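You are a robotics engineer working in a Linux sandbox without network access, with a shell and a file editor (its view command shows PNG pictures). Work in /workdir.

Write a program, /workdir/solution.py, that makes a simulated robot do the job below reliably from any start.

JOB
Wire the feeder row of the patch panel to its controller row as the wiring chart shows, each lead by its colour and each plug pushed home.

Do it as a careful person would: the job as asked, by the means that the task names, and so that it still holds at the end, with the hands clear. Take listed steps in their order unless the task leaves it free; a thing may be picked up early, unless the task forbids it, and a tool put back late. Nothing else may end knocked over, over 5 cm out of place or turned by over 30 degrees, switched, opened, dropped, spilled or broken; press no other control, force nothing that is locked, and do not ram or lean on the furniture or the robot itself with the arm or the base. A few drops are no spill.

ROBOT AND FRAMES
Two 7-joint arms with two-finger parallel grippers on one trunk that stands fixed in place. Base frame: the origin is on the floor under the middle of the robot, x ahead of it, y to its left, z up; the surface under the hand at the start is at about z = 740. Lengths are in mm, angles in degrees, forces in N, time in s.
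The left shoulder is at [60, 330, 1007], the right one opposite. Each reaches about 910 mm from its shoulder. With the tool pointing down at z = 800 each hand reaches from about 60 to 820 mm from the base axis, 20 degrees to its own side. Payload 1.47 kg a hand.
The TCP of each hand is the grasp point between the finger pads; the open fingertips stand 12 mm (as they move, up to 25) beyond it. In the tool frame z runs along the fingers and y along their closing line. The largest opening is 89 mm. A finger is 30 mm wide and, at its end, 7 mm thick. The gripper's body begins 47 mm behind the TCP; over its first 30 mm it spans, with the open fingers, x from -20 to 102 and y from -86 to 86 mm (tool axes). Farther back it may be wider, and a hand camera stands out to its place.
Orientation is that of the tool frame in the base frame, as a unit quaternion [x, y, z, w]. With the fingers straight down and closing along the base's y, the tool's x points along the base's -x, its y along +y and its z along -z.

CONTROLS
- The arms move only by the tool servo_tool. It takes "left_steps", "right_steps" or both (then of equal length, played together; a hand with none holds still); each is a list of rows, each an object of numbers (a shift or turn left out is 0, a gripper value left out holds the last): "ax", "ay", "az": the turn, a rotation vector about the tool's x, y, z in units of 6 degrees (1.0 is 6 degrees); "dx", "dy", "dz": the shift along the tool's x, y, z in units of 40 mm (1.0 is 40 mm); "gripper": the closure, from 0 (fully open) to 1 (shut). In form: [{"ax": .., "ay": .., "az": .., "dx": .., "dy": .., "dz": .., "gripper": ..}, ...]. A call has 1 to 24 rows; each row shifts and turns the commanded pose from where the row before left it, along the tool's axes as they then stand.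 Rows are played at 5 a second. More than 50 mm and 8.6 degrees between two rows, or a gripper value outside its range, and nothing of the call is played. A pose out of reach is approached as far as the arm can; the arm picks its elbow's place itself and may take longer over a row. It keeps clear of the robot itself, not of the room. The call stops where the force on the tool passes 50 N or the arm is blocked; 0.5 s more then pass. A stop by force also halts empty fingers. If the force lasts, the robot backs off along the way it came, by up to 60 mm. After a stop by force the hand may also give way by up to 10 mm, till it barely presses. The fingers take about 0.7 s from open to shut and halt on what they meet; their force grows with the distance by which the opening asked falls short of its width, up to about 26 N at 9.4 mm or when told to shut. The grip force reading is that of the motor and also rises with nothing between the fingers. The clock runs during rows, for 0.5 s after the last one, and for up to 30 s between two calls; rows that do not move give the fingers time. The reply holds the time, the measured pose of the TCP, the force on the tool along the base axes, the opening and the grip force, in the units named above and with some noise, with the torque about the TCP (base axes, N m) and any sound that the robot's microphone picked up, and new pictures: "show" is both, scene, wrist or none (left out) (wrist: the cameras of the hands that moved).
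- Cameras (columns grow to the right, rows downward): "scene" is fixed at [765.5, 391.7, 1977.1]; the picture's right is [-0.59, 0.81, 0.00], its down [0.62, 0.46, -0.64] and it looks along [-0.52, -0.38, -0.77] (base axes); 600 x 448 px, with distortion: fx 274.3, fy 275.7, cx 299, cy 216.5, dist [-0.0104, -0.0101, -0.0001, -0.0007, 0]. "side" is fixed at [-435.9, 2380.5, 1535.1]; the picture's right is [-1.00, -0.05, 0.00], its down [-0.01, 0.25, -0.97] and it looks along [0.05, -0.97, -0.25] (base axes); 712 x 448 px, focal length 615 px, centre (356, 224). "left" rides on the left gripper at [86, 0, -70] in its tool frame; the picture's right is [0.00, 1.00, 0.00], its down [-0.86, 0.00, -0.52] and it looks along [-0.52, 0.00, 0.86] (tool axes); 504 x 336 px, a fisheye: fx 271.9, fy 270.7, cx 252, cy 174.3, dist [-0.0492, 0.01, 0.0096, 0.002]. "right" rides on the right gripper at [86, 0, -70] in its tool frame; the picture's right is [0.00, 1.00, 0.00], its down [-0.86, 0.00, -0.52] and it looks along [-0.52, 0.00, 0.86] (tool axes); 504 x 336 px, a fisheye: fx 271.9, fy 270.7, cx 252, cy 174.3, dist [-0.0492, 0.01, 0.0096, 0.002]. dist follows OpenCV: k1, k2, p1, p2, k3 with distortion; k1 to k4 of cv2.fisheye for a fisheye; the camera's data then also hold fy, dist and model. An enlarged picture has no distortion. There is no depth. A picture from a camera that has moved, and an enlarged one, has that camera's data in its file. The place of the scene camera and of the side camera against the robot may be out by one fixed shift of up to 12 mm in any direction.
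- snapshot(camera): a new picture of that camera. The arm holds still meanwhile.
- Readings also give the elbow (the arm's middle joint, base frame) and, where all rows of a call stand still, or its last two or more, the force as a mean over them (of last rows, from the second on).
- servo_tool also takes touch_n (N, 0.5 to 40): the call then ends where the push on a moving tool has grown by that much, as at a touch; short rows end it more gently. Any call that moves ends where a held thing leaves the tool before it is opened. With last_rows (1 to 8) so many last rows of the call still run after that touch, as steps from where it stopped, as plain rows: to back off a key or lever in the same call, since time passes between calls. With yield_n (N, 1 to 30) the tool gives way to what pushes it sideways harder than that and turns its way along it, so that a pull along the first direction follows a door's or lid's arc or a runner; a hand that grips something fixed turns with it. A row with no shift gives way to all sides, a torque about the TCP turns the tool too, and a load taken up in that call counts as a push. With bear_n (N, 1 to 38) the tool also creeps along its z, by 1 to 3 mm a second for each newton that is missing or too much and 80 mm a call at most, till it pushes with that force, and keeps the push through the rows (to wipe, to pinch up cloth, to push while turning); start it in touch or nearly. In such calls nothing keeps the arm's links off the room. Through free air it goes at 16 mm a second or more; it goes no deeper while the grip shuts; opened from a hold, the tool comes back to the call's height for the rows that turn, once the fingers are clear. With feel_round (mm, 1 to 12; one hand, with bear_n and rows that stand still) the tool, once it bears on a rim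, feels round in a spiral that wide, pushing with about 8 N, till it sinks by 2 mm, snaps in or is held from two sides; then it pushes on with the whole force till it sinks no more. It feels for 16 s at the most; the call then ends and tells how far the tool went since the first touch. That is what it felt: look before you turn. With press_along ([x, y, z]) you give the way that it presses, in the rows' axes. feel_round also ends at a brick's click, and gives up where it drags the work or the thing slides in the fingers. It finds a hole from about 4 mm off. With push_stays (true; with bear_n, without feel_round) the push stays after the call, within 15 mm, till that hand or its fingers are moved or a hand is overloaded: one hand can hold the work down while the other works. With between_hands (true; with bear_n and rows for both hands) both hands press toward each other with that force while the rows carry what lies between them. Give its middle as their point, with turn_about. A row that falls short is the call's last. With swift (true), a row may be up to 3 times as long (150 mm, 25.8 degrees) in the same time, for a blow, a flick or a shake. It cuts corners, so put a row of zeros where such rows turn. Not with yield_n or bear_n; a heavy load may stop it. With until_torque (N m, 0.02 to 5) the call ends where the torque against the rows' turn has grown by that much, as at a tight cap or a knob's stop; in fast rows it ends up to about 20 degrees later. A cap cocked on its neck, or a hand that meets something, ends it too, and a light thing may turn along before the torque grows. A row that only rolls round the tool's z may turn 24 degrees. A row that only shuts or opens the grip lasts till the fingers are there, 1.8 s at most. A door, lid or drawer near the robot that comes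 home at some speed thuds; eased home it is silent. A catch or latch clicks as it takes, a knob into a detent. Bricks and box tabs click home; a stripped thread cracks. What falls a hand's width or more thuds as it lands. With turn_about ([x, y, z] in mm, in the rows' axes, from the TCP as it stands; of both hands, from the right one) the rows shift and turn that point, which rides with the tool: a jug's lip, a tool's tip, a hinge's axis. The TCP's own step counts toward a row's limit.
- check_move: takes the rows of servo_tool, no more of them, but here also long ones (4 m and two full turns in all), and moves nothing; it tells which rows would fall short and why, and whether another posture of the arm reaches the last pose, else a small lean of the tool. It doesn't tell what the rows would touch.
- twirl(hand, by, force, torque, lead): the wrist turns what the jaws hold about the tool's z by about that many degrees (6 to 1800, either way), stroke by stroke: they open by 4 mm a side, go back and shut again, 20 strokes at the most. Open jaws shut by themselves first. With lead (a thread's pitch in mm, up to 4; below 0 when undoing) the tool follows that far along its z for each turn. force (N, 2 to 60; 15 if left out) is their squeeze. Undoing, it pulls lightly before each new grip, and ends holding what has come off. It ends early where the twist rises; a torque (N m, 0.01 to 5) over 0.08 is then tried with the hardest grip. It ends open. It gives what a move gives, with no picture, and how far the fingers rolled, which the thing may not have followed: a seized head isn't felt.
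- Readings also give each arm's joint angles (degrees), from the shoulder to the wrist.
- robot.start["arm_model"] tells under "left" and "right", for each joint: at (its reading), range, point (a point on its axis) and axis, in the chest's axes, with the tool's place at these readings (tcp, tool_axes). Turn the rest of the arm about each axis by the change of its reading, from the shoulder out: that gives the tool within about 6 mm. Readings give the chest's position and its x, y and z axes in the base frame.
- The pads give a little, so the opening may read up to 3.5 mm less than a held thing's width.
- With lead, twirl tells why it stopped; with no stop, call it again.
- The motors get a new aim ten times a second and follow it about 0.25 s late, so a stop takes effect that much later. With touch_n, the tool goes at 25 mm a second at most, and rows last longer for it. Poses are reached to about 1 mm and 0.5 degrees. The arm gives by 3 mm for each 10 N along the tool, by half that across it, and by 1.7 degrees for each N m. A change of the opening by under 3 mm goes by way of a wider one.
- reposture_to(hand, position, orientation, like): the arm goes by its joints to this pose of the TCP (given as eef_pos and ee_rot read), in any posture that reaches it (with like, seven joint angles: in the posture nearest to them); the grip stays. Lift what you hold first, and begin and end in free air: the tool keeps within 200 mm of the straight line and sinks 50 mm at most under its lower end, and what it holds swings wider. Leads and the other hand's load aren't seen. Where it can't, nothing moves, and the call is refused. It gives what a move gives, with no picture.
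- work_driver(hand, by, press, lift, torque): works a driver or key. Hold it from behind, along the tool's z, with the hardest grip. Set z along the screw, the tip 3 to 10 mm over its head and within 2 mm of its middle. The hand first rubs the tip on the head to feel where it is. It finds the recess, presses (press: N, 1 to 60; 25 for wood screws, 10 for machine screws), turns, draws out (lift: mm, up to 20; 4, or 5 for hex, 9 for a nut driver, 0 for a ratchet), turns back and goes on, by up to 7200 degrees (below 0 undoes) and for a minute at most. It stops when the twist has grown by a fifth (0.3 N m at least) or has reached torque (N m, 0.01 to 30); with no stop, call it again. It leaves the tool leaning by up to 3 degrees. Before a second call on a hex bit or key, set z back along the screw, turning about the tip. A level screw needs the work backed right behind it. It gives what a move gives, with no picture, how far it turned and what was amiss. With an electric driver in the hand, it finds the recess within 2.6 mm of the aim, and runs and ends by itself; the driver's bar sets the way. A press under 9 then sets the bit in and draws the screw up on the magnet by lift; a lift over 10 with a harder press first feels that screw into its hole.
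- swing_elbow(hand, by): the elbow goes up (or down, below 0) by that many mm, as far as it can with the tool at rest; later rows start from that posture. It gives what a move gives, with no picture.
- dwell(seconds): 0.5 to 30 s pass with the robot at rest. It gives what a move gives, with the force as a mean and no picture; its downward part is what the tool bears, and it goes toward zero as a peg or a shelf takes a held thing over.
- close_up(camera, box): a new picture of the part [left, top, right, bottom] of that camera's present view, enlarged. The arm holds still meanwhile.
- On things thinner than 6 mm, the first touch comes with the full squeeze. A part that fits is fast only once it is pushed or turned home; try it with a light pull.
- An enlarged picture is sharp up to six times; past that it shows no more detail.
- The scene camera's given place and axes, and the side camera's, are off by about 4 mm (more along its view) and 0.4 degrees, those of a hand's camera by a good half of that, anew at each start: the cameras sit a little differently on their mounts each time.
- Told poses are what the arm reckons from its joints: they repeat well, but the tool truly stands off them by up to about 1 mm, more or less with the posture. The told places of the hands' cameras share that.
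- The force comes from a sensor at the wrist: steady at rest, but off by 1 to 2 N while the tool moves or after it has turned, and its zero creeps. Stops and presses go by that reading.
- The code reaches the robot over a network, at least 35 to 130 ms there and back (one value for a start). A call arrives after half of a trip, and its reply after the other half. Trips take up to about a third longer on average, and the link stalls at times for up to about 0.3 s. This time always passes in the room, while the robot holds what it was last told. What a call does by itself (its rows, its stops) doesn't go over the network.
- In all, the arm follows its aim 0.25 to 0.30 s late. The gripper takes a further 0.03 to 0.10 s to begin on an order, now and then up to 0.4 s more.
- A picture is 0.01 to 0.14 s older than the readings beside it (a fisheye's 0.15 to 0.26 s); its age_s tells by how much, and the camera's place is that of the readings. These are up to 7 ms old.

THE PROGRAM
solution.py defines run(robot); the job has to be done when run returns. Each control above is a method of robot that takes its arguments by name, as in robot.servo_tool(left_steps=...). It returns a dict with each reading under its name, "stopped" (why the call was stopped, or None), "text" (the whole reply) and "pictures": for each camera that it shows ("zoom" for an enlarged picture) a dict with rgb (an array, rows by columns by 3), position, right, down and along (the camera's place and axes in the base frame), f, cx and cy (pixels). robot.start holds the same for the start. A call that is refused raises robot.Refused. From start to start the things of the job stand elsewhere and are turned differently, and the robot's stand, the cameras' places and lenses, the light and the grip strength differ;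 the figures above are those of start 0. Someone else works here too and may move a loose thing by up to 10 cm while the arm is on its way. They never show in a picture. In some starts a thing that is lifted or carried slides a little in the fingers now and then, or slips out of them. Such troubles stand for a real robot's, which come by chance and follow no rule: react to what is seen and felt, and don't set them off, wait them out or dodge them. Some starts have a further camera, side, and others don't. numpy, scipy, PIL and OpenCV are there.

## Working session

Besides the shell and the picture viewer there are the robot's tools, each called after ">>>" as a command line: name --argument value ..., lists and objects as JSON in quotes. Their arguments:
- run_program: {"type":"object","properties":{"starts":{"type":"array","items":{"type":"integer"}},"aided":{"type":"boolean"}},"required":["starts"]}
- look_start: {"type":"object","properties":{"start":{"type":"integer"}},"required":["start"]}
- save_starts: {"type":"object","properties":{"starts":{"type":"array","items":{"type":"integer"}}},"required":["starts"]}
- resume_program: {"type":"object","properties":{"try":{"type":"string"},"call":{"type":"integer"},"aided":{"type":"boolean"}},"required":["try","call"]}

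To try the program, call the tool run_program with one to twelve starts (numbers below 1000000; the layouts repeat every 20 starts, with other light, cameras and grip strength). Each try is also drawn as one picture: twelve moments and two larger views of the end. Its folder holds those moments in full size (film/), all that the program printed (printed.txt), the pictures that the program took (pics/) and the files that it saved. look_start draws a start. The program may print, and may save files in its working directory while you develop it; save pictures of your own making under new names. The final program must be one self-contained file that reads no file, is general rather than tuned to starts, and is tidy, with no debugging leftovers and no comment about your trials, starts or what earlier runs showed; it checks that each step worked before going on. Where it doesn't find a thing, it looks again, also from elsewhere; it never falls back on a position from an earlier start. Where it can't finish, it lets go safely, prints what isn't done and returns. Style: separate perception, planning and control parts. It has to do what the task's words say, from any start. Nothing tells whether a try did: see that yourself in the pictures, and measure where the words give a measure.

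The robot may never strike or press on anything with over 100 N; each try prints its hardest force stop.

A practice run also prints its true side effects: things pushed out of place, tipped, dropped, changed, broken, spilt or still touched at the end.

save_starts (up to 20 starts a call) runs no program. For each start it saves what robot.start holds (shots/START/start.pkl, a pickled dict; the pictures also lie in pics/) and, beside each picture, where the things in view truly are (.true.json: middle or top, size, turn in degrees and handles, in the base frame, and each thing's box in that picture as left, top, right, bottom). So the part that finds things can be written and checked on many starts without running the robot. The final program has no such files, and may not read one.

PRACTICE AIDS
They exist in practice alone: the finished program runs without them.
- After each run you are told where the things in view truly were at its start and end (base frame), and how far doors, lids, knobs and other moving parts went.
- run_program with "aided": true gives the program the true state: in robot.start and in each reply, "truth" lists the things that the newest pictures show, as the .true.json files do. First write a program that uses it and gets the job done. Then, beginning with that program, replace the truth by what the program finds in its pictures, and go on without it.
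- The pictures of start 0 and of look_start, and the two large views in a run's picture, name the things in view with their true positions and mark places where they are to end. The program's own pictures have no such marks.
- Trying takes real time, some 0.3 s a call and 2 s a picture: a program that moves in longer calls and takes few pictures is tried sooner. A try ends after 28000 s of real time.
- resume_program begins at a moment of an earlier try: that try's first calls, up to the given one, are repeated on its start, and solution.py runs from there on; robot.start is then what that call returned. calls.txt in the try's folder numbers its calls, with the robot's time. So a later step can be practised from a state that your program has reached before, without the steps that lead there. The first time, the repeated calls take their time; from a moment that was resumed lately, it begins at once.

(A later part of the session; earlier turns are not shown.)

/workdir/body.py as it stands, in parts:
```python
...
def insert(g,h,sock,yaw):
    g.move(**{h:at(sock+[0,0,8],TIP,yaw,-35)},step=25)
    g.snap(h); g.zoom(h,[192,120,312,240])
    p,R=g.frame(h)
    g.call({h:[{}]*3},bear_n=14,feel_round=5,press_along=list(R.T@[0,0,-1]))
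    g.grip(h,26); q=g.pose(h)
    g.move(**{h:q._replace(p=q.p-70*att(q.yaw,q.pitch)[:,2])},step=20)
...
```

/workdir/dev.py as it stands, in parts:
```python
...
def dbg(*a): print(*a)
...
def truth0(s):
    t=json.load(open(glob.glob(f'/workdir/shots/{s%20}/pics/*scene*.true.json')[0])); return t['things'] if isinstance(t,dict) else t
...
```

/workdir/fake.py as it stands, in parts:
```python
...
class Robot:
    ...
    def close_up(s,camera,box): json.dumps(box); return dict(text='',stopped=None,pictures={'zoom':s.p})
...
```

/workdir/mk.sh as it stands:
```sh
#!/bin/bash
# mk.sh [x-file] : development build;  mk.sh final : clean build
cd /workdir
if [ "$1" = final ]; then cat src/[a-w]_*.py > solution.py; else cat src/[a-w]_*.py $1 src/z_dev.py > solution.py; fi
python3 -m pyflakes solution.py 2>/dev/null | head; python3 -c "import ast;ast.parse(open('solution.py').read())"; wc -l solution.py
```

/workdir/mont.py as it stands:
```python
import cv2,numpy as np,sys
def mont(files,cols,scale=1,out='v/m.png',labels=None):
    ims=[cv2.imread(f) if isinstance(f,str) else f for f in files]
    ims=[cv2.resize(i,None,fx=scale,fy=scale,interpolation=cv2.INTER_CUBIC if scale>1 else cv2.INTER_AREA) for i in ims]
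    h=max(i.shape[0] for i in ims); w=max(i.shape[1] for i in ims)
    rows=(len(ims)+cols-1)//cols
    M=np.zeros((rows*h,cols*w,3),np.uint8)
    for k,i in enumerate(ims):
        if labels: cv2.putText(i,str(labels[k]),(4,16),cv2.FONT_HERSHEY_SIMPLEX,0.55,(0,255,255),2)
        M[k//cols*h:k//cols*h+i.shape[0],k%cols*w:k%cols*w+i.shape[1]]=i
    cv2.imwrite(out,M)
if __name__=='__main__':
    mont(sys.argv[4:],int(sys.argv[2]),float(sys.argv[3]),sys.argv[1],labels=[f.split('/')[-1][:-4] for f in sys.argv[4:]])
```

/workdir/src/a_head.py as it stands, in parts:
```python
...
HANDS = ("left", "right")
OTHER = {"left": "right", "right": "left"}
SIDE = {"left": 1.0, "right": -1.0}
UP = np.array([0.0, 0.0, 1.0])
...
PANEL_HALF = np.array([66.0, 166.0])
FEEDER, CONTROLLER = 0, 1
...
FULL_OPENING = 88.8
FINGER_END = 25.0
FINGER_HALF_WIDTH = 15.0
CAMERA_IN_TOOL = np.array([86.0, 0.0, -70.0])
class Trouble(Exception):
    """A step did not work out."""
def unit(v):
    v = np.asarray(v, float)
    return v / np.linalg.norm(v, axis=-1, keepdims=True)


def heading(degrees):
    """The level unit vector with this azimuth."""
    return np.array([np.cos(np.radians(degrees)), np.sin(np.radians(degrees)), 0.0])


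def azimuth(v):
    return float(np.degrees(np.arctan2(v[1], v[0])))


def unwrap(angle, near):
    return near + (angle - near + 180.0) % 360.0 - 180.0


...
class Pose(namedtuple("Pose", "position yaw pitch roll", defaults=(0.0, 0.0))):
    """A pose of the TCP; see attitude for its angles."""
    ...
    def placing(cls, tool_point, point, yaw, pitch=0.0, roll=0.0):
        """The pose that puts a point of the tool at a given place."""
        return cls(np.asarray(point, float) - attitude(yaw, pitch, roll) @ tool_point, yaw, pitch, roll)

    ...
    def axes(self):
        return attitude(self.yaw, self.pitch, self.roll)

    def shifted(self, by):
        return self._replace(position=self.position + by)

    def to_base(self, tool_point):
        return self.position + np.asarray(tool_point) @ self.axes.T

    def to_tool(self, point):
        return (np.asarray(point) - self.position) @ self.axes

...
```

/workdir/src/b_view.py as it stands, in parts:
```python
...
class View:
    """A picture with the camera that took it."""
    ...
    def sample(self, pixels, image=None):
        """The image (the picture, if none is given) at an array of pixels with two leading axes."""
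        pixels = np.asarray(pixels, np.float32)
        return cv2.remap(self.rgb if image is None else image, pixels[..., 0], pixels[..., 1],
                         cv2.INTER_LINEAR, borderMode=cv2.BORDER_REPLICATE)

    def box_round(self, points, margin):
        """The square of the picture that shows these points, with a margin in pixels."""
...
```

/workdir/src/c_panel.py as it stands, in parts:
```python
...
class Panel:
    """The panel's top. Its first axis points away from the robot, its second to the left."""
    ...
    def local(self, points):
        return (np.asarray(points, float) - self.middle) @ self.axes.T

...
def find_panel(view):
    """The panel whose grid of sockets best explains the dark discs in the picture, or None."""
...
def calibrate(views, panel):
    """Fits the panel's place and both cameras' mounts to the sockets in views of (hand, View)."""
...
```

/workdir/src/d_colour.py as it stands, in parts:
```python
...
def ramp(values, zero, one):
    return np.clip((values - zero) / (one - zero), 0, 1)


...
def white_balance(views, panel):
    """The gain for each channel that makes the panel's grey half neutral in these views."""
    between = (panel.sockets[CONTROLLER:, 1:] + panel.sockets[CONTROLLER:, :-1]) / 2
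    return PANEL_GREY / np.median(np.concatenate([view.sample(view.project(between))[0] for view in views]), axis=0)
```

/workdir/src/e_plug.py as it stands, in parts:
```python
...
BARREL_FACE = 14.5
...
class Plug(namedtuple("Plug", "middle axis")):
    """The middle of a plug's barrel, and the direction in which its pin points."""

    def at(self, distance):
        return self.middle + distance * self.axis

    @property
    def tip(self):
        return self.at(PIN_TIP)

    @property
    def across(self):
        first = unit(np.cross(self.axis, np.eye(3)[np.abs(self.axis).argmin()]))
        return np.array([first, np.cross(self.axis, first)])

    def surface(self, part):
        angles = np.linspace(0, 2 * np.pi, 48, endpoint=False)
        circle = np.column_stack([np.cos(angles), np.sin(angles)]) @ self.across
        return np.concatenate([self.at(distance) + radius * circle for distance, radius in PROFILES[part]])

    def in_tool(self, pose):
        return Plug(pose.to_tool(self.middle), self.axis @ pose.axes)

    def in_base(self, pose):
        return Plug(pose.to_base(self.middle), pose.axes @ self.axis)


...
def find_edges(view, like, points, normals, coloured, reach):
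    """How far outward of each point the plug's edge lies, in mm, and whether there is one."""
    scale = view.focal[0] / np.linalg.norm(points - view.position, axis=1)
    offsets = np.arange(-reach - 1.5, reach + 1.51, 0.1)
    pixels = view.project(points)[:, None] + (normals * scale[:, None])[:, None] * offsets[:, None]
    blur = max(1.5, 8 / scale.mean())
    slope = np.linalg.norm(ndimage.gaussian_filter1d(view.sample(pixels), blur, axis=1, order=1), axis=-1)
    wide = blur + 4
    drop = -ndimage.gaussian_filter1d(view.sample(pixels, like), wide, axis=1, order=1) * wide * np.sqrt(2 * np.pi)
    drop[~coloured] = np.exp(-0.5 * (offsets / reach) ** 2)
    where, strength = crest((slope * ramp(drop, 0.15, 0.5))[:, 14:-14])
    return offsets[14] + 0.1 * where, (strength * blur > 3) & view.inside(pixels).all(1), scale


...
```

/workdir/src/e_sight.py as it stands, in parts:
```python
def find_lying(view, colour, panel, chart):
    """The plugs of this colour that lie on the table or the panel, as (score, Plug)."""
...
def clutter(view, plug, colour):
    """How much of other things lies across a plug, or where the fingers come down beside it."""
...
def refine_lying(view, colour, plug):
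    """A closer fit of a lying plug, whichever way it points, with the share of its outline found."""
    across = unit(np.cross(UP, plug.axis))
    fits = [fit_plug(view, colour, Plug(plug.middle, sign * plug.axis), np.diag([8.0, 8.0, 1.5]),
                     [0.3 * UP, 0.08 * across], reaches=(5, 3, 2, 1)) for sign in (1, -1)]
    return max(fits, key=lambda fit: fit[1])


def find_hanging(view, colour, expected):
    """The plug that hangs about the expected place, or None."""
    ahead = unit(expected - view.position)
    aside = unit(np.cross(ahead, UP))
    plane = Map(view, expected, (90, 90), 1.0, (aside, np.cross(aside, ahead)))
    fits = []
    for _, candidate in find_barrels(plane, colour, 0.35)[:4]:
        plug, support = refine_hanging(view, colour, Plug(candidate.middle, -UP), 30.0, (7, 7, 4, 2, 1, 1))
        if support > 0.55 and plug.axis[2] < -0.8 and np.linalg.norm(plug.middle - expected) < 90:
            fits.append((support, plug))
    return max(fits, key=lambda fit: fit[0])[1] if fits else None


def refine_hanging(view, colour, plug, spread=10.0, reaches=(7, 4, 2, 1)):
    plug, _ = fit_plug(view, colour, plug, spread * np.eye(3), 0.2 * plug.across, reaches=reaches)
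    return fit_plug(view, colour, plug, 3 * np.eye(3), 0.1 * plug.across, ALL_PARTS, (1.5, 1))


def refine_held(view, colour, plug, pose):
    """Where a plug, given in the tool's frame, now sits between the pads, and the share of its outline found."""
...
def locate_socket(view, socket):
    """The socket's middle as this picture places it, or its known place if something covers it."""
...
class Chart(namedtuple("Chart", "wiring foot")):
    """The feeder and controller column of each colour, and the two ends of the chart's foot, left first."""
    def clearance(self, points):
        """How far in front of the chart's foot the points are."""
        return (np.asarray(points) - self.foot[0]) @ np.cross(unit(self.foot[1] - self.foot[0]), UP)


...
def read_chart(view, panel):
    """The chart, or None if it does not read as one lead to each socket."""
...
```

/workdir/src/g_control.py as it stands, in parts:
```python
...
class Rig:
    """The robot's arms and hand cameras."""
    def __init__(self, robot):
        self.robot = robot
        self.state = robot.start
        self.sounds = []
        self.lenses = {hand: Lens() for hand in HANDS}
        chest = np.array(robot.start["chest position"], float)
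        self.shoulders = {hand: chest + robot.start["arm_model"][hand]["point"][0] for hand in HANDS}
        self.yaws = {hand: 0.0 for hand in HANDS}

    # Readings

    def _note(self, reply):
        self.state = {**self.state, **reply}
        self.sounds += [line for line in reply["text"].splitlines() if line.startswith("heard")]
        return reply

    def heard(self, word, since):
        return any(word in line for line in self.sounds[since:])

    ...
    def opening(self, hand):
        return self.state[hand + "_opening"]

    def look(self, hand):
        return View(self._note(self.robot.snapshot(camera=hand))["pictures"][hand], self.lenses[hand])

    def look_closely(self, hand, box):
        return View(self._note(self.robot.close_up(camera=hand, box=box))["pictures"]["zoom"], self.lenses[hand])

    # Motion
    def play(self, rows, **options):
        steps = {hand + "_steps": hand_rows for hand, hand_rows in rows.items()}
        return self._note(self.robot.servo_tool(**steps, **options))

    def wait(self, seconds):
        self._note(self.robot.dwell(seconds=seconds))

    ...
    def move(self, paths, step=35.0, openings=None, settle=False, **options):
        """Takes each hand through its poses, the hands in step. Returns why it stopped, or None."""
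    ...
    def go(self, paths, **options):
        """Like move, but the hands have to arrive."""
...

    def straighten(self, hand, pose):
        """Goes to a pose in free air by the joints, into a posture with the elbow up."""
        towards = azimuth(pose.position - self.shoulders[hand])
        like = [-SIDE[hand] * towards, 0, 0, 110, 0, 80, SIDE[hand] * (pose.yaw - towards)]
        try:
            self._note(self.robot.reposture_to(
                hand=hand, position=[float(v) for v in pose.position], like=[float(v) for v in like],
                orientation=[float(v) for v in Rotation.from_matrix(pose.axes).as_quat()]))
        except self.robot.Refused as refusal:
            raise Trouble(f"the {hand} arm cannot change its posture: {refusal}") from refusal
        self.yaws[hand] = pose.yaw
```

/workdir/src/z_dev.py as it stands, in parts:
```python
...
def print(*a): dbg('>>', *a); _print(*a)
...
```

```bash
cd /workdir; cat > src/f_plan.py <<'E'


# --------------------------------------------------------------------------------------
# Planning
# --------------------------------------------------------------------------------------

# A plug goes in upright between fingers that lean, so that its cable passes the gripper's body.
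LEAN = 35.0
LEAN_LIMITS = (22.0, 43.0)
GOOD_GRIP = Plug(np.array([4.0, 0.0, 22.1]), np.array([np.sin(np.radians(LEAN)), 0.0, np.cos(np.radians(LEAN))]))
PICK_OPENING = 20.0
PARKING = {hand: Pose(np.array([380.0, SIDE[hand] * 340, 1050.0]), 0.0) for hand in HANDS}

Pick = namedtuple("Pick", "cost hand facing plug")


def lean_of(grip):
    """The angle from the fingers to a held plug's pin, positive towards the camera."""
    return float(np.degrees(np.arctan2(grip.axis[0], grip.axis[2])))


def facing_of(grip):
    return 1.0 if grip.axis[0] >= 0 else -1.0


def can_go_home(grip):
    """Whether a plug held so can be pushed home with the fingers and the camera clear of the panel."""
    corner = np.array([FINGER_HALF_WIDTH, 0.0, FINGER_END])
    proud = BARREL_FACE - (corner - grip.middle) @ grip.axis
    return LEAN_LIMITS[0] <= lean_of(grip) <= LEAN_LIMITS[1] and proud >= 2 and grip.middle[2] < FINGER_END + 4


def upright(grip, tip, yaw):
    """The pose that holds a plug upright with its tip at a given place."""
    return Pose.placing(grip.tip, tip, yaw, -float(np.clip(lean_of(grip), *LEAN_LIMITS)))


def round_plug(plug, yaw):
    """The pose that takes a good grip on a plug whose pin points down."""
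    tilt = np.degrees(np.arctan2(plug.axis @ heading(yaw), -plug.axis[2]))
    return Pose.placing(GOOD_GRIP.middle, plug.middle, yaw, float(np.clip(tilt, -12, 15)) - LEAN)


def viewpoint(point, distance, yaw=0.0, pitch=0.0):
    """The pose whose camera sees a point from this far, clear of the fingers."""
    return Pose.placing(CAMERA_IN_TOOL + distance * unit([-0.3, 0, 0.95]), point, yaw, pitch)


class Plan:
    """Which hand does what, and where.

    A lead is lifted by one plug and hung at a station behind the panel. The other hand takes the hanging
    plug, and then the first plug is let hang and taken anew, so that both can be plugged in.
    """

    def __init__(self, panel, chart, shoulders):
        self.panel, self.chart, self.shoulders = panel, chart, shoulders
        feeder_hand = "right" if panel.middle[1] > 0 else "left"
        self.hands = feeder_hand, OTHER[feeder_hand]
        # At the feeder row the camera stands low over the next sockets, so those have to be empty still.
        self.order = sorted(chart.wiring, key=lambda colour: -SIDE[feeder_hand] * chart.wiring[colour][FEEDER])
        self.station = np.array([panel.middle[0] + PANEL_HALF[0] + 90, 0.0, panel.table + 85])

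    def socket(self, colour, row):
        return self.panel.sockets[row, self.chart.wiring[colour][row]]

    def yaw(self, row):
        return self.panel.yaw + SIDE[self.hands[row]] * (90 if row == FEEDER else 30)

    def spare_reach(self, hand, pose):
        wrist = pose.to_base((0, 0, -247)) - self.shoulders[hand]
        return 648 - np.hypot(np.hypot(*wrist[:2]) - 76, wrist[2])

    def within_reach(self, hand, pose):
        inward = unit((self.shoulders[hand] - pose.position) * [1, 1, 0])
        shifts = [pose.shifted(by * inward) for by in range(0, 300, 10)]
        return next((shift for shift in shifts if self.spare_reach(hand, shift) > 25), pose)

    # Lying leads

    def overviews(self, round_number):
        """Poses of both hands from which the table is searched; each round has other ones."""
        ahead, aside = ((160, 170), (40, 270), (200, 300))[round_number % 3]
        return [{hand: self.within_reach(hand, Pose.placing(
            CAMERA_IN_TOOL, self.panel.place((ahead, SIDE[hand] * aside, 310)), 0, pitch)) for hand in HANDS}
            for pitch in (5, 38)]

    def over_plug(self, hand, facing, plug):
        """The pose that closes on a lying plug, with the fingertips just above any cable beside it."""
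        level = self.panel.top if self.panel.distance(plug.middle) < 0 else self.panel.table
        towards = azimuth(plug.middle - self.shoulders[hand])
        pose = Pose(np.array([*plug.middle[:2], level + 4.5 + FINGER_END]), unwrap(azimuth(facing * plug.axis), towards))
        if self.spare_reach(hand, pose.shifted(90 * UP)) > 15:
            return pose
        pitch, roll = 9 * heading(towards - pose.yaw)[:2]
        return Pose.placing((0, 0, FINGER_END), (*plug.middle[:2], level + 4.5), pose.yaw, pitch, roll)

    def picks(self, plug, clutter_cost):
        """The ways to pick up a lying plug."""
        ways = []
        for hand in HANDS:
            for facing in (1.0, -1.0):
                pose = self.over_plug(hand, facing, plug)
                spare = self.spare_reach(hand, pose.shifted(90 * UP))
                twist = abs(pose.yaw - azimuth(plug.middle - self.shoulders[hand]))
                camera = pose.position + 115 * heading(pose.yaw)
                if spare < 5 or twist > 160 or self.chart.clearance(camera) < -50:
                    continue
                cost = clutter_cost + 0.3 * ramp(spare, 60, 5) + 0.2 * ramp(twist, 120, 160) + 0.1 * (facing < 0) \
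                    + max(0.0, -SIDE[hand] * plug.middle[1]) / 300 + 0.3 * ramp(self.panel.distance(camera), 30, 0)
                if self.panel.distance(plug.middle) > 0:
                    corners = [(x, y, 0) for x in (-15, 15) for y in (-22, 22)]
                    gap = self.panel.distance(pose.to_base(corners)).min()
                    cost += 0.2 * ramp(gap, 30, 4) + 3 * ramp(gap, 4, -2)
                ways.append(Pick(cost, hand, facing, plug))
        return ways

    # The station

    def at_station(self, hand, facing, aside, height, lean):
        """A pose on the hand's own side of the station, leaning away from the other hand."""
        position = self.station + [0, SIDE[hand] * aside, height]
        yaw = facing * SIDE[hand] * 90
        poses = [Pose(position, yaw, -facing * lean, -np.sign(yaw) * roll) for roll in (0, 8, 16, 24)]
        return next((pose for pose in poses if self.spare_reach(hand, pose) > 35), poses[-1])

    def hanger(self, hand, grip):
        """The pose from which the lead's other plug hangs at the station."""
        return self.at_station(hand, facing_of(grip), 55, 255 if abs(lean_of(grip)) > 60 else 228, 0)

    def way_to_station(self, hand, pose, grip):
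        """The poses that lift a lead and carry it there, round the panel."""
        goal = self.hanger(hand, grip)
        high = self.within_reach(hand, pose.shifted((goal.position[2] + 20 - pose.position[2]) * UP))
        path = [pose.shifted(90 * UP)] * int(high.position[2] - pose.position[2] > 120) + [high]
        ahead, aside, height = self.panel.local(high.position)
        if ahead < PANEL_HALF[0] + 60 and abs(aside) > PANEL_HALF[1]:
            corner = self.panel.place((PANEL_HALF[0] + 90, np.sign(aside) * max(abs(aside), 250), height))
            path.append(self.within_reach(hand, high._replace(position=corner)))
        return path + [goal]

    def watching(self, hand, point):
        """The pose from which a hand watches a hanging plug."""
        return Pose.placing(CAMERA_IN_TOOL, point + [0, SIDE[hand] * 180, 126], SIDE[hand] * 90, -LEAN)

    # The panel

    def way_to_panel(self, colour, grips):
        """The poses that bring the feeder plug over its socket, while the other plug waits behind it."""
        first, second = self.hands
        socket, yaw = self.socket(colour, FEEDER), self.yaw(FEEDER)
        waiting = socket + np.array([130, SIDE[second] * 70, 0]) @ self.panel.axes
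        paths = {hand: [upright(grips[hand], self.station + [0, SIDE[hand] * 80, 95], SIDE[hand] * 90)]
                 for hand in HANDS}
        for heights in ((140, 140), (50, 100)):
            paths[first].append(upright(grips[first], socket + 40 * heading(yaw) + heights[0] * UP, yaw))
            paths[second].append(upright(grips[second], waiting + heights[1] * UP, SIDE[second] * 60))
        return paths
E
python3 - <<'E'
import re
p='src/g_control.py'; s=open(p).read()
s=s.replace('''        self.yaws = {hand: 0.0 for hand in HANDS}
''','''        self.yaws = {hand: 0.0 for hand in HANDS}
        self.first_poses = {hand: self.pose(hand) for hand in HANDS}
''')
s=s.replace('''    def look_closely(self, hand, box):
        return View(self._note(self.robot.close_up(camera=hand, box=box))["pictures"]["zoom"], self.lenses[hand])
''','''    def look_at(self, hand, points, margin=14):
        """An enlarged picture of these points."""
        first, then, now = self.robot.start["pictures"][hand], self.first_poses[hand], self.pose(hand)
        moved = {key: now.axes @ then.axes.T @ first[key] for key in ("right", "down", "along")}
        moved["position"] = now.to_base(then.to_tool(first["position"]))
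        box = View({**first, **moved}, self.lenses[hand]).box_round(points, margin)
        return View(self._note(self.robot.close_up(camera=hand, box=box))["pictures"]["zoom"], self.lenses[hand])
''')
s=s.replace('''    def look(self, hand):''','''    def holds_plug(self, hand):
        return 10 < self.opening(hand) < 17

    def look(self, hand):''')
s=s.replace('''    def straighten(self, hand, pose):''','''    def feel_for_hole(self, hand):
        down = [float(v) for v in -UP @ self.pose(hand).axes]
        self.play({hand: [{"dz": 0.0}] * 3}, bear_n=14, feel_round=4, press_along=down)

    def straighten(self, hand, pose):''')
open(p,'w').write(s)
p='src/e_plug.py'; s=open(p).read()
s=s.replace('''    drop = -ndimage.gaussian_filter1d(view.sample(pixels, like), wide, axis=1, order=1) * wide * np.sqrt(2 * np.pi)
    drop[~coloured] = np.exp(-0.5 * (offsets / reach) ** 2)
''','''    alike = view.sample(pixels, like)
    drop = -ndimage.gaussian_filter1d(alike, wide, axis=1, order=1) * wide * np.sqrt(2 * np.pi)
    drop[~coloured | (alike.min(1) > 0.5)] = np.exp(-0.5 * (offsets / reach) ** 2)
''')
s=s.replace('''    @property
    def across(self):''','''    @property
    def ends(self):
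        return np.array([self.tip, self.at(-24)])

    @property
    def across(self):''')
open(p,'w').write(s)
E
cat > src/h_job.py <<'E'


# --------------------------------------------------------------------------------------
# The job
# --------------------------------------------------------------------------------------

def park(rig, hand):
    """Takes an empty hand up and out of the way."""
    pose = rig.pose(hand)
    if np.linalg.norm(pose.position - PARKING[hand].position) < 10:
        return
    path = [pose.shifted((980 - pose.position[2]) * UP)] if pose.position[2] < 960 else []
    rig.move({hand: path + [PARKING[hand]]}, step=45)
    rig.straighten(hand, PARKING[hand])


def look_for_panel(rig):
    for hand, place in (("left", (520, 80, 1130)), ("right", (480, -120, 1130)), ("left", (620, 150, 1160))):
        park(rig, OTHER[hand])
        rig.go({hand: Pose.placing(CAMERA_IN_TOOL, place, 0)}, step=45, settle=True, openings={hand: FULL_OPENING})
        panel = find_panel(rig.look(hand))
        if panel is not None:
            return panel
    raise Trouble("the panel was not found")


def measure_panel(rig, panel):
    """Measures the panel, and with it how both cameras sit and how they see colours."""
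    views = []
    for distance in (260, 220):
        for hand in HANDS:
            park(rig, OTHER[hand])
            for yaw, pitch in ((0, 25), (0, -10), (80, 0), (-50, 10)):
                rig.move({hand: viewpoint(panel.middle, distance, SIDE[hand] * yaw, pitch)}, step=45, settle=True,
                         openings={hand: FULL_OPENING})
                views.append((hand, rig.look(hand)))
        fitted = calibrate(views, panel)
        if fitted is not None:
            panel, mounts = fitted
            for hand, lens in rig.lenses.items():
                lens.mount = mounts[hand]
                lens.gain = white_balance([view for owner, view in views if owner == hand], panel)
            dbg('panel', panel.middle, panel.yaw, mounts)
            return panel
    raise Trouble("the sockets could not be measured")


def look_at_chart(rig, panel):
    for hand, place, pitch in (("right", (90, 0, 330), 66), ("right", (60, 0, 360), 58), ("left", (110, 0, 340), 62)):
        park(rig, OTHER[hand])
        rig.move({hand: Pose.placing(CAMERA_IN_TOOL, panel.place(place), 0, pitch)}, step=45, settle=True)
        chart = read_chart(rig.look(hand), panel)
        if chart is not None:
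            dbg('chart', chart)
            return chart
    raise Trouble("the chart could not be read")


class Table:
    """Finds leads that lie about."""

    def __init__(self, rig, plan):
        self.rig, self.plan = rig, plan
        self.views = []

    def scan(self, round_number=0):
        self.views = []
        for poses in self.plan.overviews(round_number):
            self.rig.move(poses, step=45, settle=True, openings=dict.fromkeys(HANDS, FULL_OPENING))
            self.views += [self.rig.look(hand) for hand in HANDS]

    def candidates(self, views, colour):
        found = [item for view in views for item in find_lying(view, colour, self.plan.panel, self.plan.chart)]
        return sorted(found, key=lambda item: -item[0])

    def confirm(self, hand, colour, plug):
        """The plug and the clutter round it as an enlarged picture shows them, or None if it is no plug."""
        view = self.rig.look_at(hand, plug.ends, 22)
        plug, support = refine_lying(view, colour, plug)
        dbg('confirm', plug, round(support, 2), round(clutter(view, plug, colour), 2))
        return (plug, clutter(view, plug, colour)) if support > 0.5 else None

    def inspect(self, colour, place):
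        hand = "left" if place[1] > 0 else "right"
        park(self.rig, OTHER[hand])
        self.rig.move({hand: self.plan.within_reach(hand, viewpoint(place, 260, 0, 15))}, step=45, settle=True,
                      openings={hand: FULL_OPENING})
        near = [plug for _, plug in self.candidates([self.rig.look(hand)], colour)
                if np.linalg.norm(plug.middle - place) < 220]
        return [seen for seen in (self.confirm(hand, colour, plug) for plug in near[:3]) if seen is not None]

    def find(self, colour):
        """The plugs of a lead, each with the clutter round it."""
        for round_number in range(4):
            if round_number:
                for hand in HANDS:
                    park(self.rig, hand)
                self.scan(round_number - 1)
            visited = []
            for score, plug in self.candidates(self.views, colour):
                if len(visited) < 3 and all(np.linalg.norm(plug.middle - place) > 80 for place in visited):
                    dbg('candidate', colour, round(score, 2), plug)
                    visited.append(plug.middle)
                    plugs = self.inspect(colour, plug.middle)
                    if plugs:
                        return plugs
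        raise Trouble("it was not found")


class Lead:
    """Takes one lead from the table to its two sockets."""

    def __init__(self, rig, plan, table, colour):
        self.rig, self.plan, self.table, self.colour = rig, plan, table, colour
        self.grips = {}
        self.seated = set()
        self.tried = []

    def wire(self):
        for _ in range(30):
            try:
                self.next_step()
            except Trouble as trouble:
                print(f"{self.colour} lead: {trouble}")
                self.regroup()
            if len(self.seated) == 2:
                return True
        return False

    def next_step(self):
        awkward = [hand for hand, grip in self.grips.items() if not can_go_home(grip)]
        dbg('STEP', self.colour, self.seated, self.grips, awkward)
        if self.seated:
            if self.grips:
                self.plug_controller_end()
            else:
                self.unplug_feeder_end()
        elif not self.grips:
            self.pick_up()
        elif len(self.grips) == 1:
            self.hang()
        elif awkward:
            self.let_hang(min(awkward, key=lambda hand: self.rig.pose(hand).position[2]))
        else:
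            self.plug_feeder_end()

    def regroup(self):
        """Takes the hands that hold no plug out of the way."""
        for hand in HANDS:
            if hand not in self.grips or not self.rig.holds_plug(hand):
                self.withdraw(hand)

    def withdraw(self, hand):
        self.grips.pop(hand, None)
        if self.rig.opening(hand) < 24:
            self.rig.grip(hand, 26)
        pose = self.rig.pose(hand)
        if pose.position[2] < self.plan.panel.top + 120:
            self.rig.move({hand: pose.shifted(-70 * pose.axes[:, 2])}, step=20)
        park(self.rig, hand)

    def close_on(self, hand, grip):
        self.rig.grip(hand, 0)
        if not self.rig.holds_plug(hand):
            raise Trouble(f"the {hand} fingers closed to {self.rig.opening(hand):.0f} mm, not on a plug")
        self.grips[hand] = grip

    def check_grip(self, hand, also=()):
        """Looks how the plug sits in the fingers now. Returns the picture."""
        if not self.rig.holds_plug(hand):
            raise Trouble(f"the plug slipped from the {hand} hand")
        pose = self.rig.pose(hand)
        view = self.rig.look_at(hand, [*self.grips[hand].in_base(pose).ends, *also])
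        grip, support = refine_held(view, self.colour, self.grips[hand], pose)
        dbg('held', hand, grip.middle, round(lean_of(grip), 1), 'tip', grip.tip, round(support, 2))
        if support > 0.4:
            self.grips[hand] = grip
        return view

    # From the table to both hands

    def pick_up(self):
        rig, plan = self.rig, self.plan
        picks = [pick for plug, mess in self.table.find(self.colour) for pick in plan.picks(plug, 2 * mess)]
        if not picks:
            raise Trouble("it lies out of reach")
        _, hand, facing, plug = min(picks, key=lambda pick: pick.cost + 0.5 * sum(
            np.linalg.norm(pick.plug.middle - place) < 12 for place in self.tried))
        dbg('pick', hand, facing, plug, [round(p.cost, 2) for p in picks])
        self.tried.append(plug.middle)
        park(rig, OTHER[hand])
        pose = plan.over_plug(hand, facing, plug)
        rig.go({hand: [plan.within_reach(hand, pose.shifted(200 * UP)), pose.shifted(85 * UP)]}, step=45, settle=True,
               openings={hand: FULL_OPENING})
        seen = self.table.confirm(hand, self.colour, plug)
        if seen is None or seen[0].axis @ plug.axis < 0.8:
            raise Trouble("its plug is no longer where it was seen")
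        pose = plan.over_plug(hand, facing, seen[0])
        rig.go({hand: pose.shifted(24 * UP)}, step=20, openings={hand: PICK_OPENING})
        rig.move({hand: pose}, step=4, touch_n=7)
        if rig.pose(hand).position[2] > pose.position[2] + 4:
            raise Trouble("something lies in the fingers' way")
        self.close_on(hand, seen[0].in_tool(rig.pose(hand)))

    def hang(self):
        """Hangs the lead at the station, and takes its free plug with the other hand."""
        (holder, grip), = self.grips.items()
        pose = self.rig.pose(holder)
        if np.linalg.norm(pose.position - self.plan.hanger(holder, grip).position) > 15:
            self.rig.go({holder: self.plan.way_to_station(holder, pose, grip)}, step=25)
        self.catch(OTHER[holder])

    def let_hang(self, hand):
        """Lowers the plug in this hand to the station, lets it hang from the other one and takes it anew."""
        rig, plan, keeper = self.rig, self.plan, OTHER[hand]
        facing = facing_of(self.grips[hand])
        paths = {hand: [plan.at_station(hand, facing, 25, 25, LEAN)], keeper: [plan.hanger(keeper, self.grips[keeper])]}
        if rig.pose(hand).position[2] > rig.pose(keeper).position[2] - 100:
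            for each, path in paths.items():
                path.insert(0, plan.at_station(each, facing_of(self.grips[each]), 90, 115, 15))
        rig.go(paths, step=25)
        rig.grip(hand, 50)
        del self.grips[hand]
        if facing < 0:
            rig.go({hand: [plan.at_station(hand, way, 150, 105, LEAN) for way in (-1, 1)]})
        self.catch(hand)

    def watch(self, hand):
        """The hanging plug, once it hangs still."""
        rig, plan = self.rig, self.plan
        for shift in ((0, 0, 0), (0, 0, 60), (30, 40 * SIDE[hand], 20)):
            rig.go({hand: plan.watching(hand, plan.station + shift)}, settle=True, openings={hand: FULL_OPENING})
            plug = find_hanging(rig.look(hand), self.colour, plan.station + shift)
            dbg('hanging', plug)
            for _ in range(6 if plug is not None else 0):
                before = plug
                plug, support = refine_hanging(rig.look_at(hand, plug.ends, 24), self.colour, plug)
                dbg('  zoom', plug, round(support, 2))
                if support < 0.45:
                    break
                if np.linalg.norm(plug.middle - before.middle) < 2.5:
                    return plug
                rig.wait(0.6)
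        raise Trouble("its free plug was not seen hanging")

    def catch(self, hand):
        rig, yaw = self.rig, SIDE[hand] * 90
        plug = self.watch(hand)
        rig.go({hand: round_plug(plug, yaw).shifted(45 * heading(yaw))}, step=25, settle=True, openings={hand: 44})
        closer, support = refine_hanging(rig.look_at(hand, plug.ends, 20), self.colour, plug, 3.0)
        dbg('  near', closer, round(support, 2))
        if support > 0.5:
            plug = Plug(closer.middle, plug.axis)
        rig.go({hand: round_plug(plug, yaw)}, step=12, settle=True)
        self.close_on(hand, GOOD_GRIP)
        self.check_grip(hand)

    # From both hands into the sockets

    def plug_feeder_end(self):
        self.rig.go(self.plan.way_to_panel(self.colour, self.grips), step=30, settle=True)
        self.plug_in(FEEDER)

    def plug_controller_end(self):
        hand, yaw = self.plan.hands[CONTROLLER], self.plan.yaw(CONTROLLER)
        above = self.plan.socket(self.colour, CONTROLLER) + 40 * heading(yaw)
        self.rig.go({hand: [upright(self.grips[hand], above + height * UP, yaw) for height in (90, 50)]},
                    step=25, settle=True)
        self.plug_in(CONTROLLER)

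    def depth(self, hand):
        """How far the held plug's tip is below the panel's top."""
        return self.plan.panel.top - self.rig.pose(hand).to_base(self.grips[hand].tip)[2]

    def plug_in(self, row):
        """Brings the plug in low from the side, which sweeps other cables off the socket, and pushes it home."""
        rig, hand = self.rig, self.plan.hands[row]
        socket, yaw = self.plan.socket(self.colour, row), self.plan.yaw(row)
        beside = socket + 40 * heading(yaw)
        for sweep in (5.5, 2.0, 2.0):
            self.check_grip(hand)
            rig.go({hand: [upright(self.grips[hand], tip, yaw)
                           for tip in (beside + sweep * UP, socket + sweep * UP, socket + 5.5 * UP)]},
                   step=12, settle=True)
            hole = locate_socket(self.check_grip(hand, [socket - 9 * heading(yaw), socket + 9 * heading(yaw)]), socket)
            dbg('hole', hole - socket)
            if self.push_home(hand, hole, yaw):
                self.seated.add(row)
                self.withdraw(hand)
                return
            pose = rig.pose(hand)
            rig.go({hand: [pose.shifted(25 * UP), upright(self.grips[hand], beside + 50 * UP, yaw)]}, step=8, settle=True)
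        raise Trouble("a plug would not go home")

    def push_home(self, hand, hole, yaw):
        """Pushes the plug into the hole under it. Tells whether its catch took."""
        rig, grip, since = self.rig, self.grips[hand], len(self.rig.sounds)
        rig.go({hand: upright(grip, hole + 3 * UP, yaw)}, settle=True)
        unloaded = rig.force(hand)
        rig.move({hand: upright(grip, hole - 7 * UP, yaw)}, step=1.5, touch_n=6)
        dbg('entered', round(self.depth(hand), 1), rig.force(hand) - unloaded, rig.pose(hand).to_base(grip.tip) - hole)
        if self.depth(hand) < 3.5:
            rig.feel_for_hole(hand)
            dbg('felt', round(self.depth(hand), 1), rig.force(hand) - unloaded, rig.pose(hand).to_base(grip.tip) - hole)
            if self.depth(hand) < 3.5:
                return False
        for force in (13, 16):
            give = 0.15 * (rig.force(hand) - unloaded) * [1, 1, 0]
            pose = rig.pose(hand).shifted(give)
            rig.move({hand: [pose, pose.shifted(min(self.depth(hand) - 23, -5) * UP)]}, step=1.0, touch_n=force)
            dbg('pushed', round(self.depth(hand), 1), rig.force(hand) - unloaded, rig.pose(hand).to_base(grip.tip) - hole, rig.sounds[since:])
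            if rig.heard("snap", since):
                return True
        return False

    def unplug_feeder_end(self):
        """Takes the feeder plug out again, so that the lead can be hung and its loose plug caught."""
        rig, hand, yaw = self.rig, self.plan.hands[FEEDER], self.plan.yaw(FEEDER)
        pose = round_plug(Plug(self.plan.socket(self.colour, FEEDER) + BARREL_FACE * UP, -UP), yaw)
        back = pose.shifted(40 * heading(yaw))
        rig.go({hand: [back.shifted(150 * UP), back.shifted(5 * UP)]}, openings={hand: 30})
        rig.go({hand: pose}, step=8, settle=True)
        self.close_on(hand, GOOD_GRIP)
        rig.move({hand: pose.shifted(25 * UP)}, step=3)
        if not rig.holds_plug(hand):
            raise Trouble("the feeder plug did not come out")
        self.seated.clear()


def run(robot):
    rig = Rig(robot)
    for hand in HANDS:
        rig.straighten(hand, PARKING[hand])
    panel = measure_panel(rig, look_for_panel(rig))
    plan = Plan(panel, look_at_chart(rig, panel), rig.shoulders)
    table = Table(rig, plan)
    park(rig, "right")
    table.scan()
    for colour in plan.order[:LIMIT]:
        if not Lead(rig, plan, table, colour).wire():
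            print(f"not done: the {colour} lead")
E
cat > src/x_lim.py <<'E'
LIMIT = 2
E
sed -i 's/for _ in range(30):/for _ in range(10):/' src/h_job.py
./mk.sh src/x_lim.py; python3 - <<'E'
from dev import *
sh={'left':np.array([60,330,1007.]),'right':np.array([60,-330,1007.])}
L=[(325,110),(475,-90),(425,-90),(375,60),(425,10),(325,110),(425,10),(425,60),(325,110),(325,60),(425,10),(425,10),(325,-40),(375,-90),(375,10),(475,60),(375,-40),(325,60),(375,10),(325,-90)]
W=dict(blue=(0,1),red=(1,0),green=(2,3),orange=(3,5),yellow=(4,2),purple=(5,6),white=(6,4))
for s,(x,y) in enumerate(L):
    panel=Panel((x,y,780.7),0); ch=Chart(W,np.array([panel.place((300,200,-40)),panel.place((300,-200,-40))])); P=Plan(panel,ch,sh)
    out=[]; m=999
    for c in COLOURS:
        T=[t for t in truth0(s) if t['name']==c+' plug']
        pk=[p for t in T for p in P.picks(Plug(np.array(t['centre']),heading(t['yaw']+90)),0)]
        if T:
            b=min(pk,key=lambda p:p.cost) if pk else None
            out.append(f"{c[0]}:{b.cost:.2f}{b.hand[0]}{b.facing:+.0f}" if b else c+' NONE')
        for h,path in P.way_to_panel(c,dict.fromkeys(HANDS,GOOD_GRIP)).items(): m=min(m,*[P.spare_reach(h,p) for p in path])
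        m=min(m,P.spare_reach(P.hands[1],upright(GOOD_GRIP,P.socket(c,1)+40*heading(P.yaw(1))+90*UP,P.yaw(1))))
    print(s,out,round(m),P.hanger('left',GOOD_GRIP).roll,round(P.spare_reach('left',P.watching('left',P.station+[30,0,60]))))
E
```

```text
1299 solution.py
0 ['r:0.10r-1', 'y:0.10r-1', 'g:0.00l+1', 'b:0.10l-1', 'w:0.00l+1'] 178 -0.0 210
1 ['r:0.00r+1', 'y:0.00r+1', 'g:0.05l+1', 'b:0.10l-1', 'w:0.00r+1'] 39 -8.0 76
2 ['r:0.00r+1', 'y:0.00r+1', 'g:0.00l+1', 'b:0.07l+1', 'w:0.00r+1'] 83 -0.0 121
3 ['r:0.00r+1', 'y:0.00r+1', 'g:0.00l+1', 'b:0.10l-1', 'w:0.00l+1'] 112 -0.0 166
4 ['r:0.03r+1', 'y:0.08r+1', 'g:0.04l+1', 'b:0.10l-1', 'w:0.00l+1'] 44 -0.0 121
5 ['r:0.02r+1', 'y:0.00r+1', 'g:0.00l+1', 'b:0.09l+1', 'w:0.00l+1'] 178 -0.0 210
6 ['r:0.00r+1', 'y:0.05r+1', 'g:0.02l+1', 'b:0.10l-1', 'w:0.10l+1'] 44 -0.0 121
7 ['r:0.04r+1', 'y:0.00r+1', 'g:0.00l+1', 'b:0.10l-1', 'w:0.00l+1'] 69 -0.0 121
8 ['r:0.00r+1', 'y:0.04r+1', 'g:0.00l+1', 'b:0.10l-1', 'w:0.00l+1'] 178 -0.0 210
9 ['r:0.00r+1', 'y:0.02r+1', 'g:0.09l+1', 'b:0.10l-1', 'w:0.00l+1'] 153 -0.0 210
10 ['r:0.00r+1', 'y:0.00r+1', 'g:0.00l+1', 'b:0.10l-1', 'w:0.00r+1'] 44 -0.0 121
11 ['r:0.00r+1', 'y:0.00r+1', 'g:0.00l+1', 'b:0.10l-1', 'w:0.04r+1'] 44 -0.0 121
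12 ['r:0.00r+1', 'y:0.00r+1', 'g:0.09l+1', 'b:0.10l-1', 'w:0.00r+1'] 142 -0.0 210
13 ['r:0.00r+1', 'y:0.00r+1', 'g:0.03l+1', 'b:0.10l-1', 'w:0.10r-1'] 126 -0.0 166
14 ['r:0.00r+1', 'y:0.00r+1', 'g:0.00l+1', 'b:0.10l-1', 'w:0.02l+1'] 85 -0.0 166
15 ['r:0.00r+1', 'y:0.02r+1', 'g:0.00l+1', 'b:0.10l-1', 'w:0.00l+1'] 26 -8.0 76
16 ['r:0.02r+1', 'y:0.00r+1', 'g:0.00l+1', 'b:0.07l+1', 'w:0.09l+1'] 101 -0.0 166
17 ['r:0.01r+1', 'y:0.00r+1', 'g:0.00l+1', 'b:0.10l-1', 'w:0.00l+1'] 153 -0.0 210
18 ['r:0.04r+1', 'y:0.00r+1', 'g:0.04l+1', 'b:0.10l-1', 'w:0.00l+1'] 85 -0.0 166
19 ['r:0.00r+1', 'y:0.00r+1', 'g:0.00l+1', 'b:0.10l-1', 'w:0.00r+1'] 168 -0.0 210
```

>>> run_program --starts '[0,1,8,19]'

```text
start 0: the program ran to its end; ended at 56 s after 30 calls; force stops 0; side effects: none; picture: runs/012_start0/film.png
truly, at the start (base frame, mm): red lead middle [511.0, -37.0, 743.0]; red plug middle [489.0, -123.0, 747.0], turned 153.0 degrees; red plug middle [454.0, -104.0, 747.0], turned 153.0 degrees; blue lead middle [397.0, 375.0, 743.0]; blue plug middle [333.0, 346.0, 747.0], turned 100.0 degrees; blue plug middle [326.0, 385.0, 747.0], turned 100.0 degrees; yellow lead middle [607.0, -57.0, 743.0]; yellow plug middle [577.0, -134.0, 747.0], turned 145.0 degrees; yellow plug middle [544.0, -111.0, 747.0], turned 145.0 degrees; green lead middle [439.0, 330.0, 743.0]; green plug middle [433.0, 418.0, 747.0], turned -9.0 degrees; green plug middle [473.0, 412.0, 747.0], turned -9.0 degrees; white lead middle [532.0, 254.0, 744.0]; white plug middle [524.0, 167.0, 747.0], turned 163.0 degrees; white plug middle [486.0, 178.0, 747.0], turned 162.0 degrees; orange lead middle [363.0, -167.0, 743.0]
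truly, at the end (base frame, mm): red lead middle [511.0, -37.0, 743.0]; red plug middle [489.0, -123.0, 747.0], turned 153.0 degrees; red plug middle [454.0, -104.0, 747.0], turned 153.0 degrees; blue lead middle [397.0, 375.0, 743.0]; blue plug middle [333.0, 346.0, 747.0], turned 100.0 degrees; blue plug middle [326.0, 385.0, 747.0], turned 100.0 degrees; yellow lead middle [607.0, -57.0, 743.0]; yellow plug middle [577.0, -134.0, 747.0], turned 145.0 degrees; yellow plug middle [544.0, -111.0, 747.0], turned 145.0 degrees; green lead middle [439.0, 330.0, 743.0]; green plug middle [433.0, 418.0, 747.0], turned -9.0 degrees; green plug middle [473.0, 412.0, 747.0], turned -9.0 degrees; white lead middle [532.0, 254.0, 744.0]; white plug middle [524.0, 167.0, 747.0], turned 163.0 degrees; white plug middle [486.0, 178.0, 747.0], turned 162.0 degrees; orange lead middle [363.0, -167.0, 743.0]
CRASH <run_path>.Trouble: the chart could not be read

start 1: the program ran to its end; ended at 282 s after 156 calls; force stops 0; side effects: none; picture: runs/012_start1/film.png
truly, at the start (base frame, mm): red lead middle [632.0, -220.0, 745.0]; red plug middle [634.0, -308.0, 747.0], turned 170.0 degrees; red plug middle [594.0, -300.0, 747.0], turned 168.0 degrees; blue lead middle [482.0, 177.0, 743.0]; blue plug middle [394.0, 170.0, 747.0], turned 82.0 degrees; blue plug middle [400.0, 210.0, 747.0], turned 82.0 degrees; yellow lead middle [681.0, -246.0, 743.0]; yellow plug middle [738.0, -314.0, 747.0], turned -153.0 degrees; yellow plug middle [702.0, -332.0, 747.0], turned -155.0 degrees; green lead middle [680.0, 139.0, 743.0]; green plug middle [622.0, 205.0, 747.0], turned 28.0 degrees; green plug middle [657.0, 224.0, 747.0], turned 29.0 degrees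; white lead middle [583.0, -17.0, 743.0]; white plug middle [635.0, -87.0, 747.0], turned -154.0 degrees; white plug middle [599.0, -105.0, 747.0], turned -154.0 degrees; orange lead middle [581.0, -327.0, 743.0]
truly, at the end (base frame, mm): red lead middle [632.0, -220.0, 745.0]; red plug middle [634.0, -308.0, 747.0], turned 170.0 degrees; red plug middle [594.0, -300.0, 747.0], turned 168.0 degrees; blue lead middle [482.0, 177.0, 743.0]; blue plug middle [394.0, 170.0, 747.0], turned 82.0 degrees; blue plug middle [400.0, 210.0, 747.0], turned 82.0 degrees; yellow lead middle [681.0, -246.0, 743.0]; yellow plug middle [738.0, -314.0, 747.0], turned -153.0 degrees; yellow plug middle [702.0, -332.0, 747.0], turned -155.0 degrees; green lead middle [679.0, 138.0, 743.0]; green plug middle [622.0, 205.0, 747.0], turned 27.0 degrees; green plug middle [657.0, 224.0, 747.0], turned 29.0 degrees; white lead middle [451.0, -162.0, 834.0]; white plug middle [508.0, -135.0, 791.0], turned -150.0 degrees; white plug middle [442.0, -225.0, 791.0], turned 25.0 degrees; orange lead middle [581.0, -327.0, 743.0]

start 8: the program ran to its end; ended at 57 s after 30 calls; force stops 0; side effects: none; picture: runs/012_start8/film.png
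truly, at the start (base frame, mm): red lead middle [413.0, -124.0, 745.0]; red plug middle [482.0, -178.0, 747.0], turned -141.0 degrees; red plug middle [451.0, -203.0, 747.0], turned -142.0 degrees; blue lead middle [479.0, 352.0, 743.0]; blue plug middle [395.0, 327.0, 747.0], turned 94.0 degrees; blue plug middle [392.0, 367.0, 747.0], turned 94.0 degrees; yellow lead middle [459.0, 22.0, 743.0]; yellow plug middle [470.0, -65.0, 747.0], turned 174.0 degrees; yellow plug middle [430.0, -61.0, 747.0], turned 174.0 degrees; green lead middle [488.0, 233.0, 753.0]; green plug middle [464.0, 294.0, 747.0], turned -4.0 degrees; green plug middle [503.0, 291.0, 747.0], turned -4.0 degrees; white lead middle [500.0, 261.0, 745.0]; white plug middle [536.0, 180.0, 747.0], turned -169.0 degrees; white plug middle [496.0, 172.0, 747.0], turned -170.0 degrees; orange lead middle [379.0, -176.0, 746.0]
truly, at the end (base frame, mm): red lead middle [413.0, -124.0, 745.0]; red plug middle [482.0, -178.0, 747.0], turned -141.0 degrees; red plug middle [451.0, -203.0, 747.0], turned -142.0 degrees; blue lead middle [479.0, 352.0, 743.0]; blue plug middle [395.0, 327.0, 747.0], turned 94.0 degrees; blue plug middle [392.0, 367.0, 747.0], turned 94.0 degrees; yellow lead middle [459.0, 22.0, 743.0]; yellow plug middle [470.0, -65.0, 747.0], turned 174.0 degrees; yellow plug middle [430.0, -61.0, 747.0], turned 174.0 degrees; green lead middle [488.0, 233.0, 753.0]; green plug middle [464.0, 294.0, 747.0], turned -4.0 degrees; green plug middle [503.0, 291.0, 747.0], turned -4.0 degrees; white lead middle [500.0, 261.0, 745.0]; white plug middle [536.0, 180.0, 747.0], turned -169.0 degrees; white plug middle [496.0, 172.0, 747.0], turned -170.0 degrees; orange lead middle [379.0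, -176.0, 746.0]
CRASH <run_path>.Trouble: the chart could not be read

start 19: the program ran to its end; ended at 255 s after 145 calls; force stops 0; side effects: none; picture: runs/012_start19/film.png
truly, at the start (base frame, mm): red lead middle [448.0, -237.0, 743.0]; red plug middle [486.0, -316.0, 747.0], turned -167.0 degrees; red plug middle [447.0, -325.0, 747.0], turned -167.0 degrees; blue lead middle [343.0, 124.0, 743.0]; blue plug middle [254.0, 135.0, 747.0], turned 60.0 degrees; blue plug middle [274.0, 169.0, 747.0], turned 60.0 degrees; yellow lead middle [578.0, -259.0, 743.0]; yellow plug middle [570.0, -347.0, 747.0], turned 161.0 degrees; yellow plug middle [532.0, -334.0, 747.0], turned 161.0 degrees; green lead middle [460.0, 78.0, 743.0]; green plug middle [446.0, 166.0, 747.0], turned -4.0 degrees; green plug middle [486.0, 163.0, 747.0], turned -4.0 degrees; white lead middle [512.0, -70.0, 744.0]; white plug middle [528.0, -157.0, 747.0], turned 178.0 degrees; white plug middle [488.0, -155.0, 747.0], turned 178.0 degrees; orange lead middle [408.0, -403.0, 743.0]
truly, at the end (base frame, mm): red lead middle [448.0, -237.0, 743.0]; red plug middle [486.0, -316.0, 747.0], turned -167.0 degrees; red plug middle [447.0, -325.0, 747.0], turned -167.0 degrees; blue lead middle [343.0, 124.0, 743.0]; blue plug middle [254.0, 135.0, 747.0], turned 60.0 degrees; blue plug middle [274.0, 169.0, 747.0], turned 60.0 degrees; yellow lead middle [578.0, -259.0, 743.0]; yellow plug middle [570.0, -347.0, 747.0], turned 161.0 degrees; yellow plug middle [532.0, -334.0, 747.0], turned 161.0 degrees; green lead middle [460.0, 78.0, 743.0]; green plug middle [446.0, 166.0, 747.0], turned -4.0 degrees; green plug middle [486.0, 163.0, 747.0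], turned -4.0 degrees; white lead middle [331.0, -210.0, 831.0]; white plug middle [292.0, -225.0, 791.0], turned -15.0 degrees; white plug middle [358.0, -135.0, 791.0], turned -121.0 degrees; orange lead middle [408.0, -403.0, 743.0]
```

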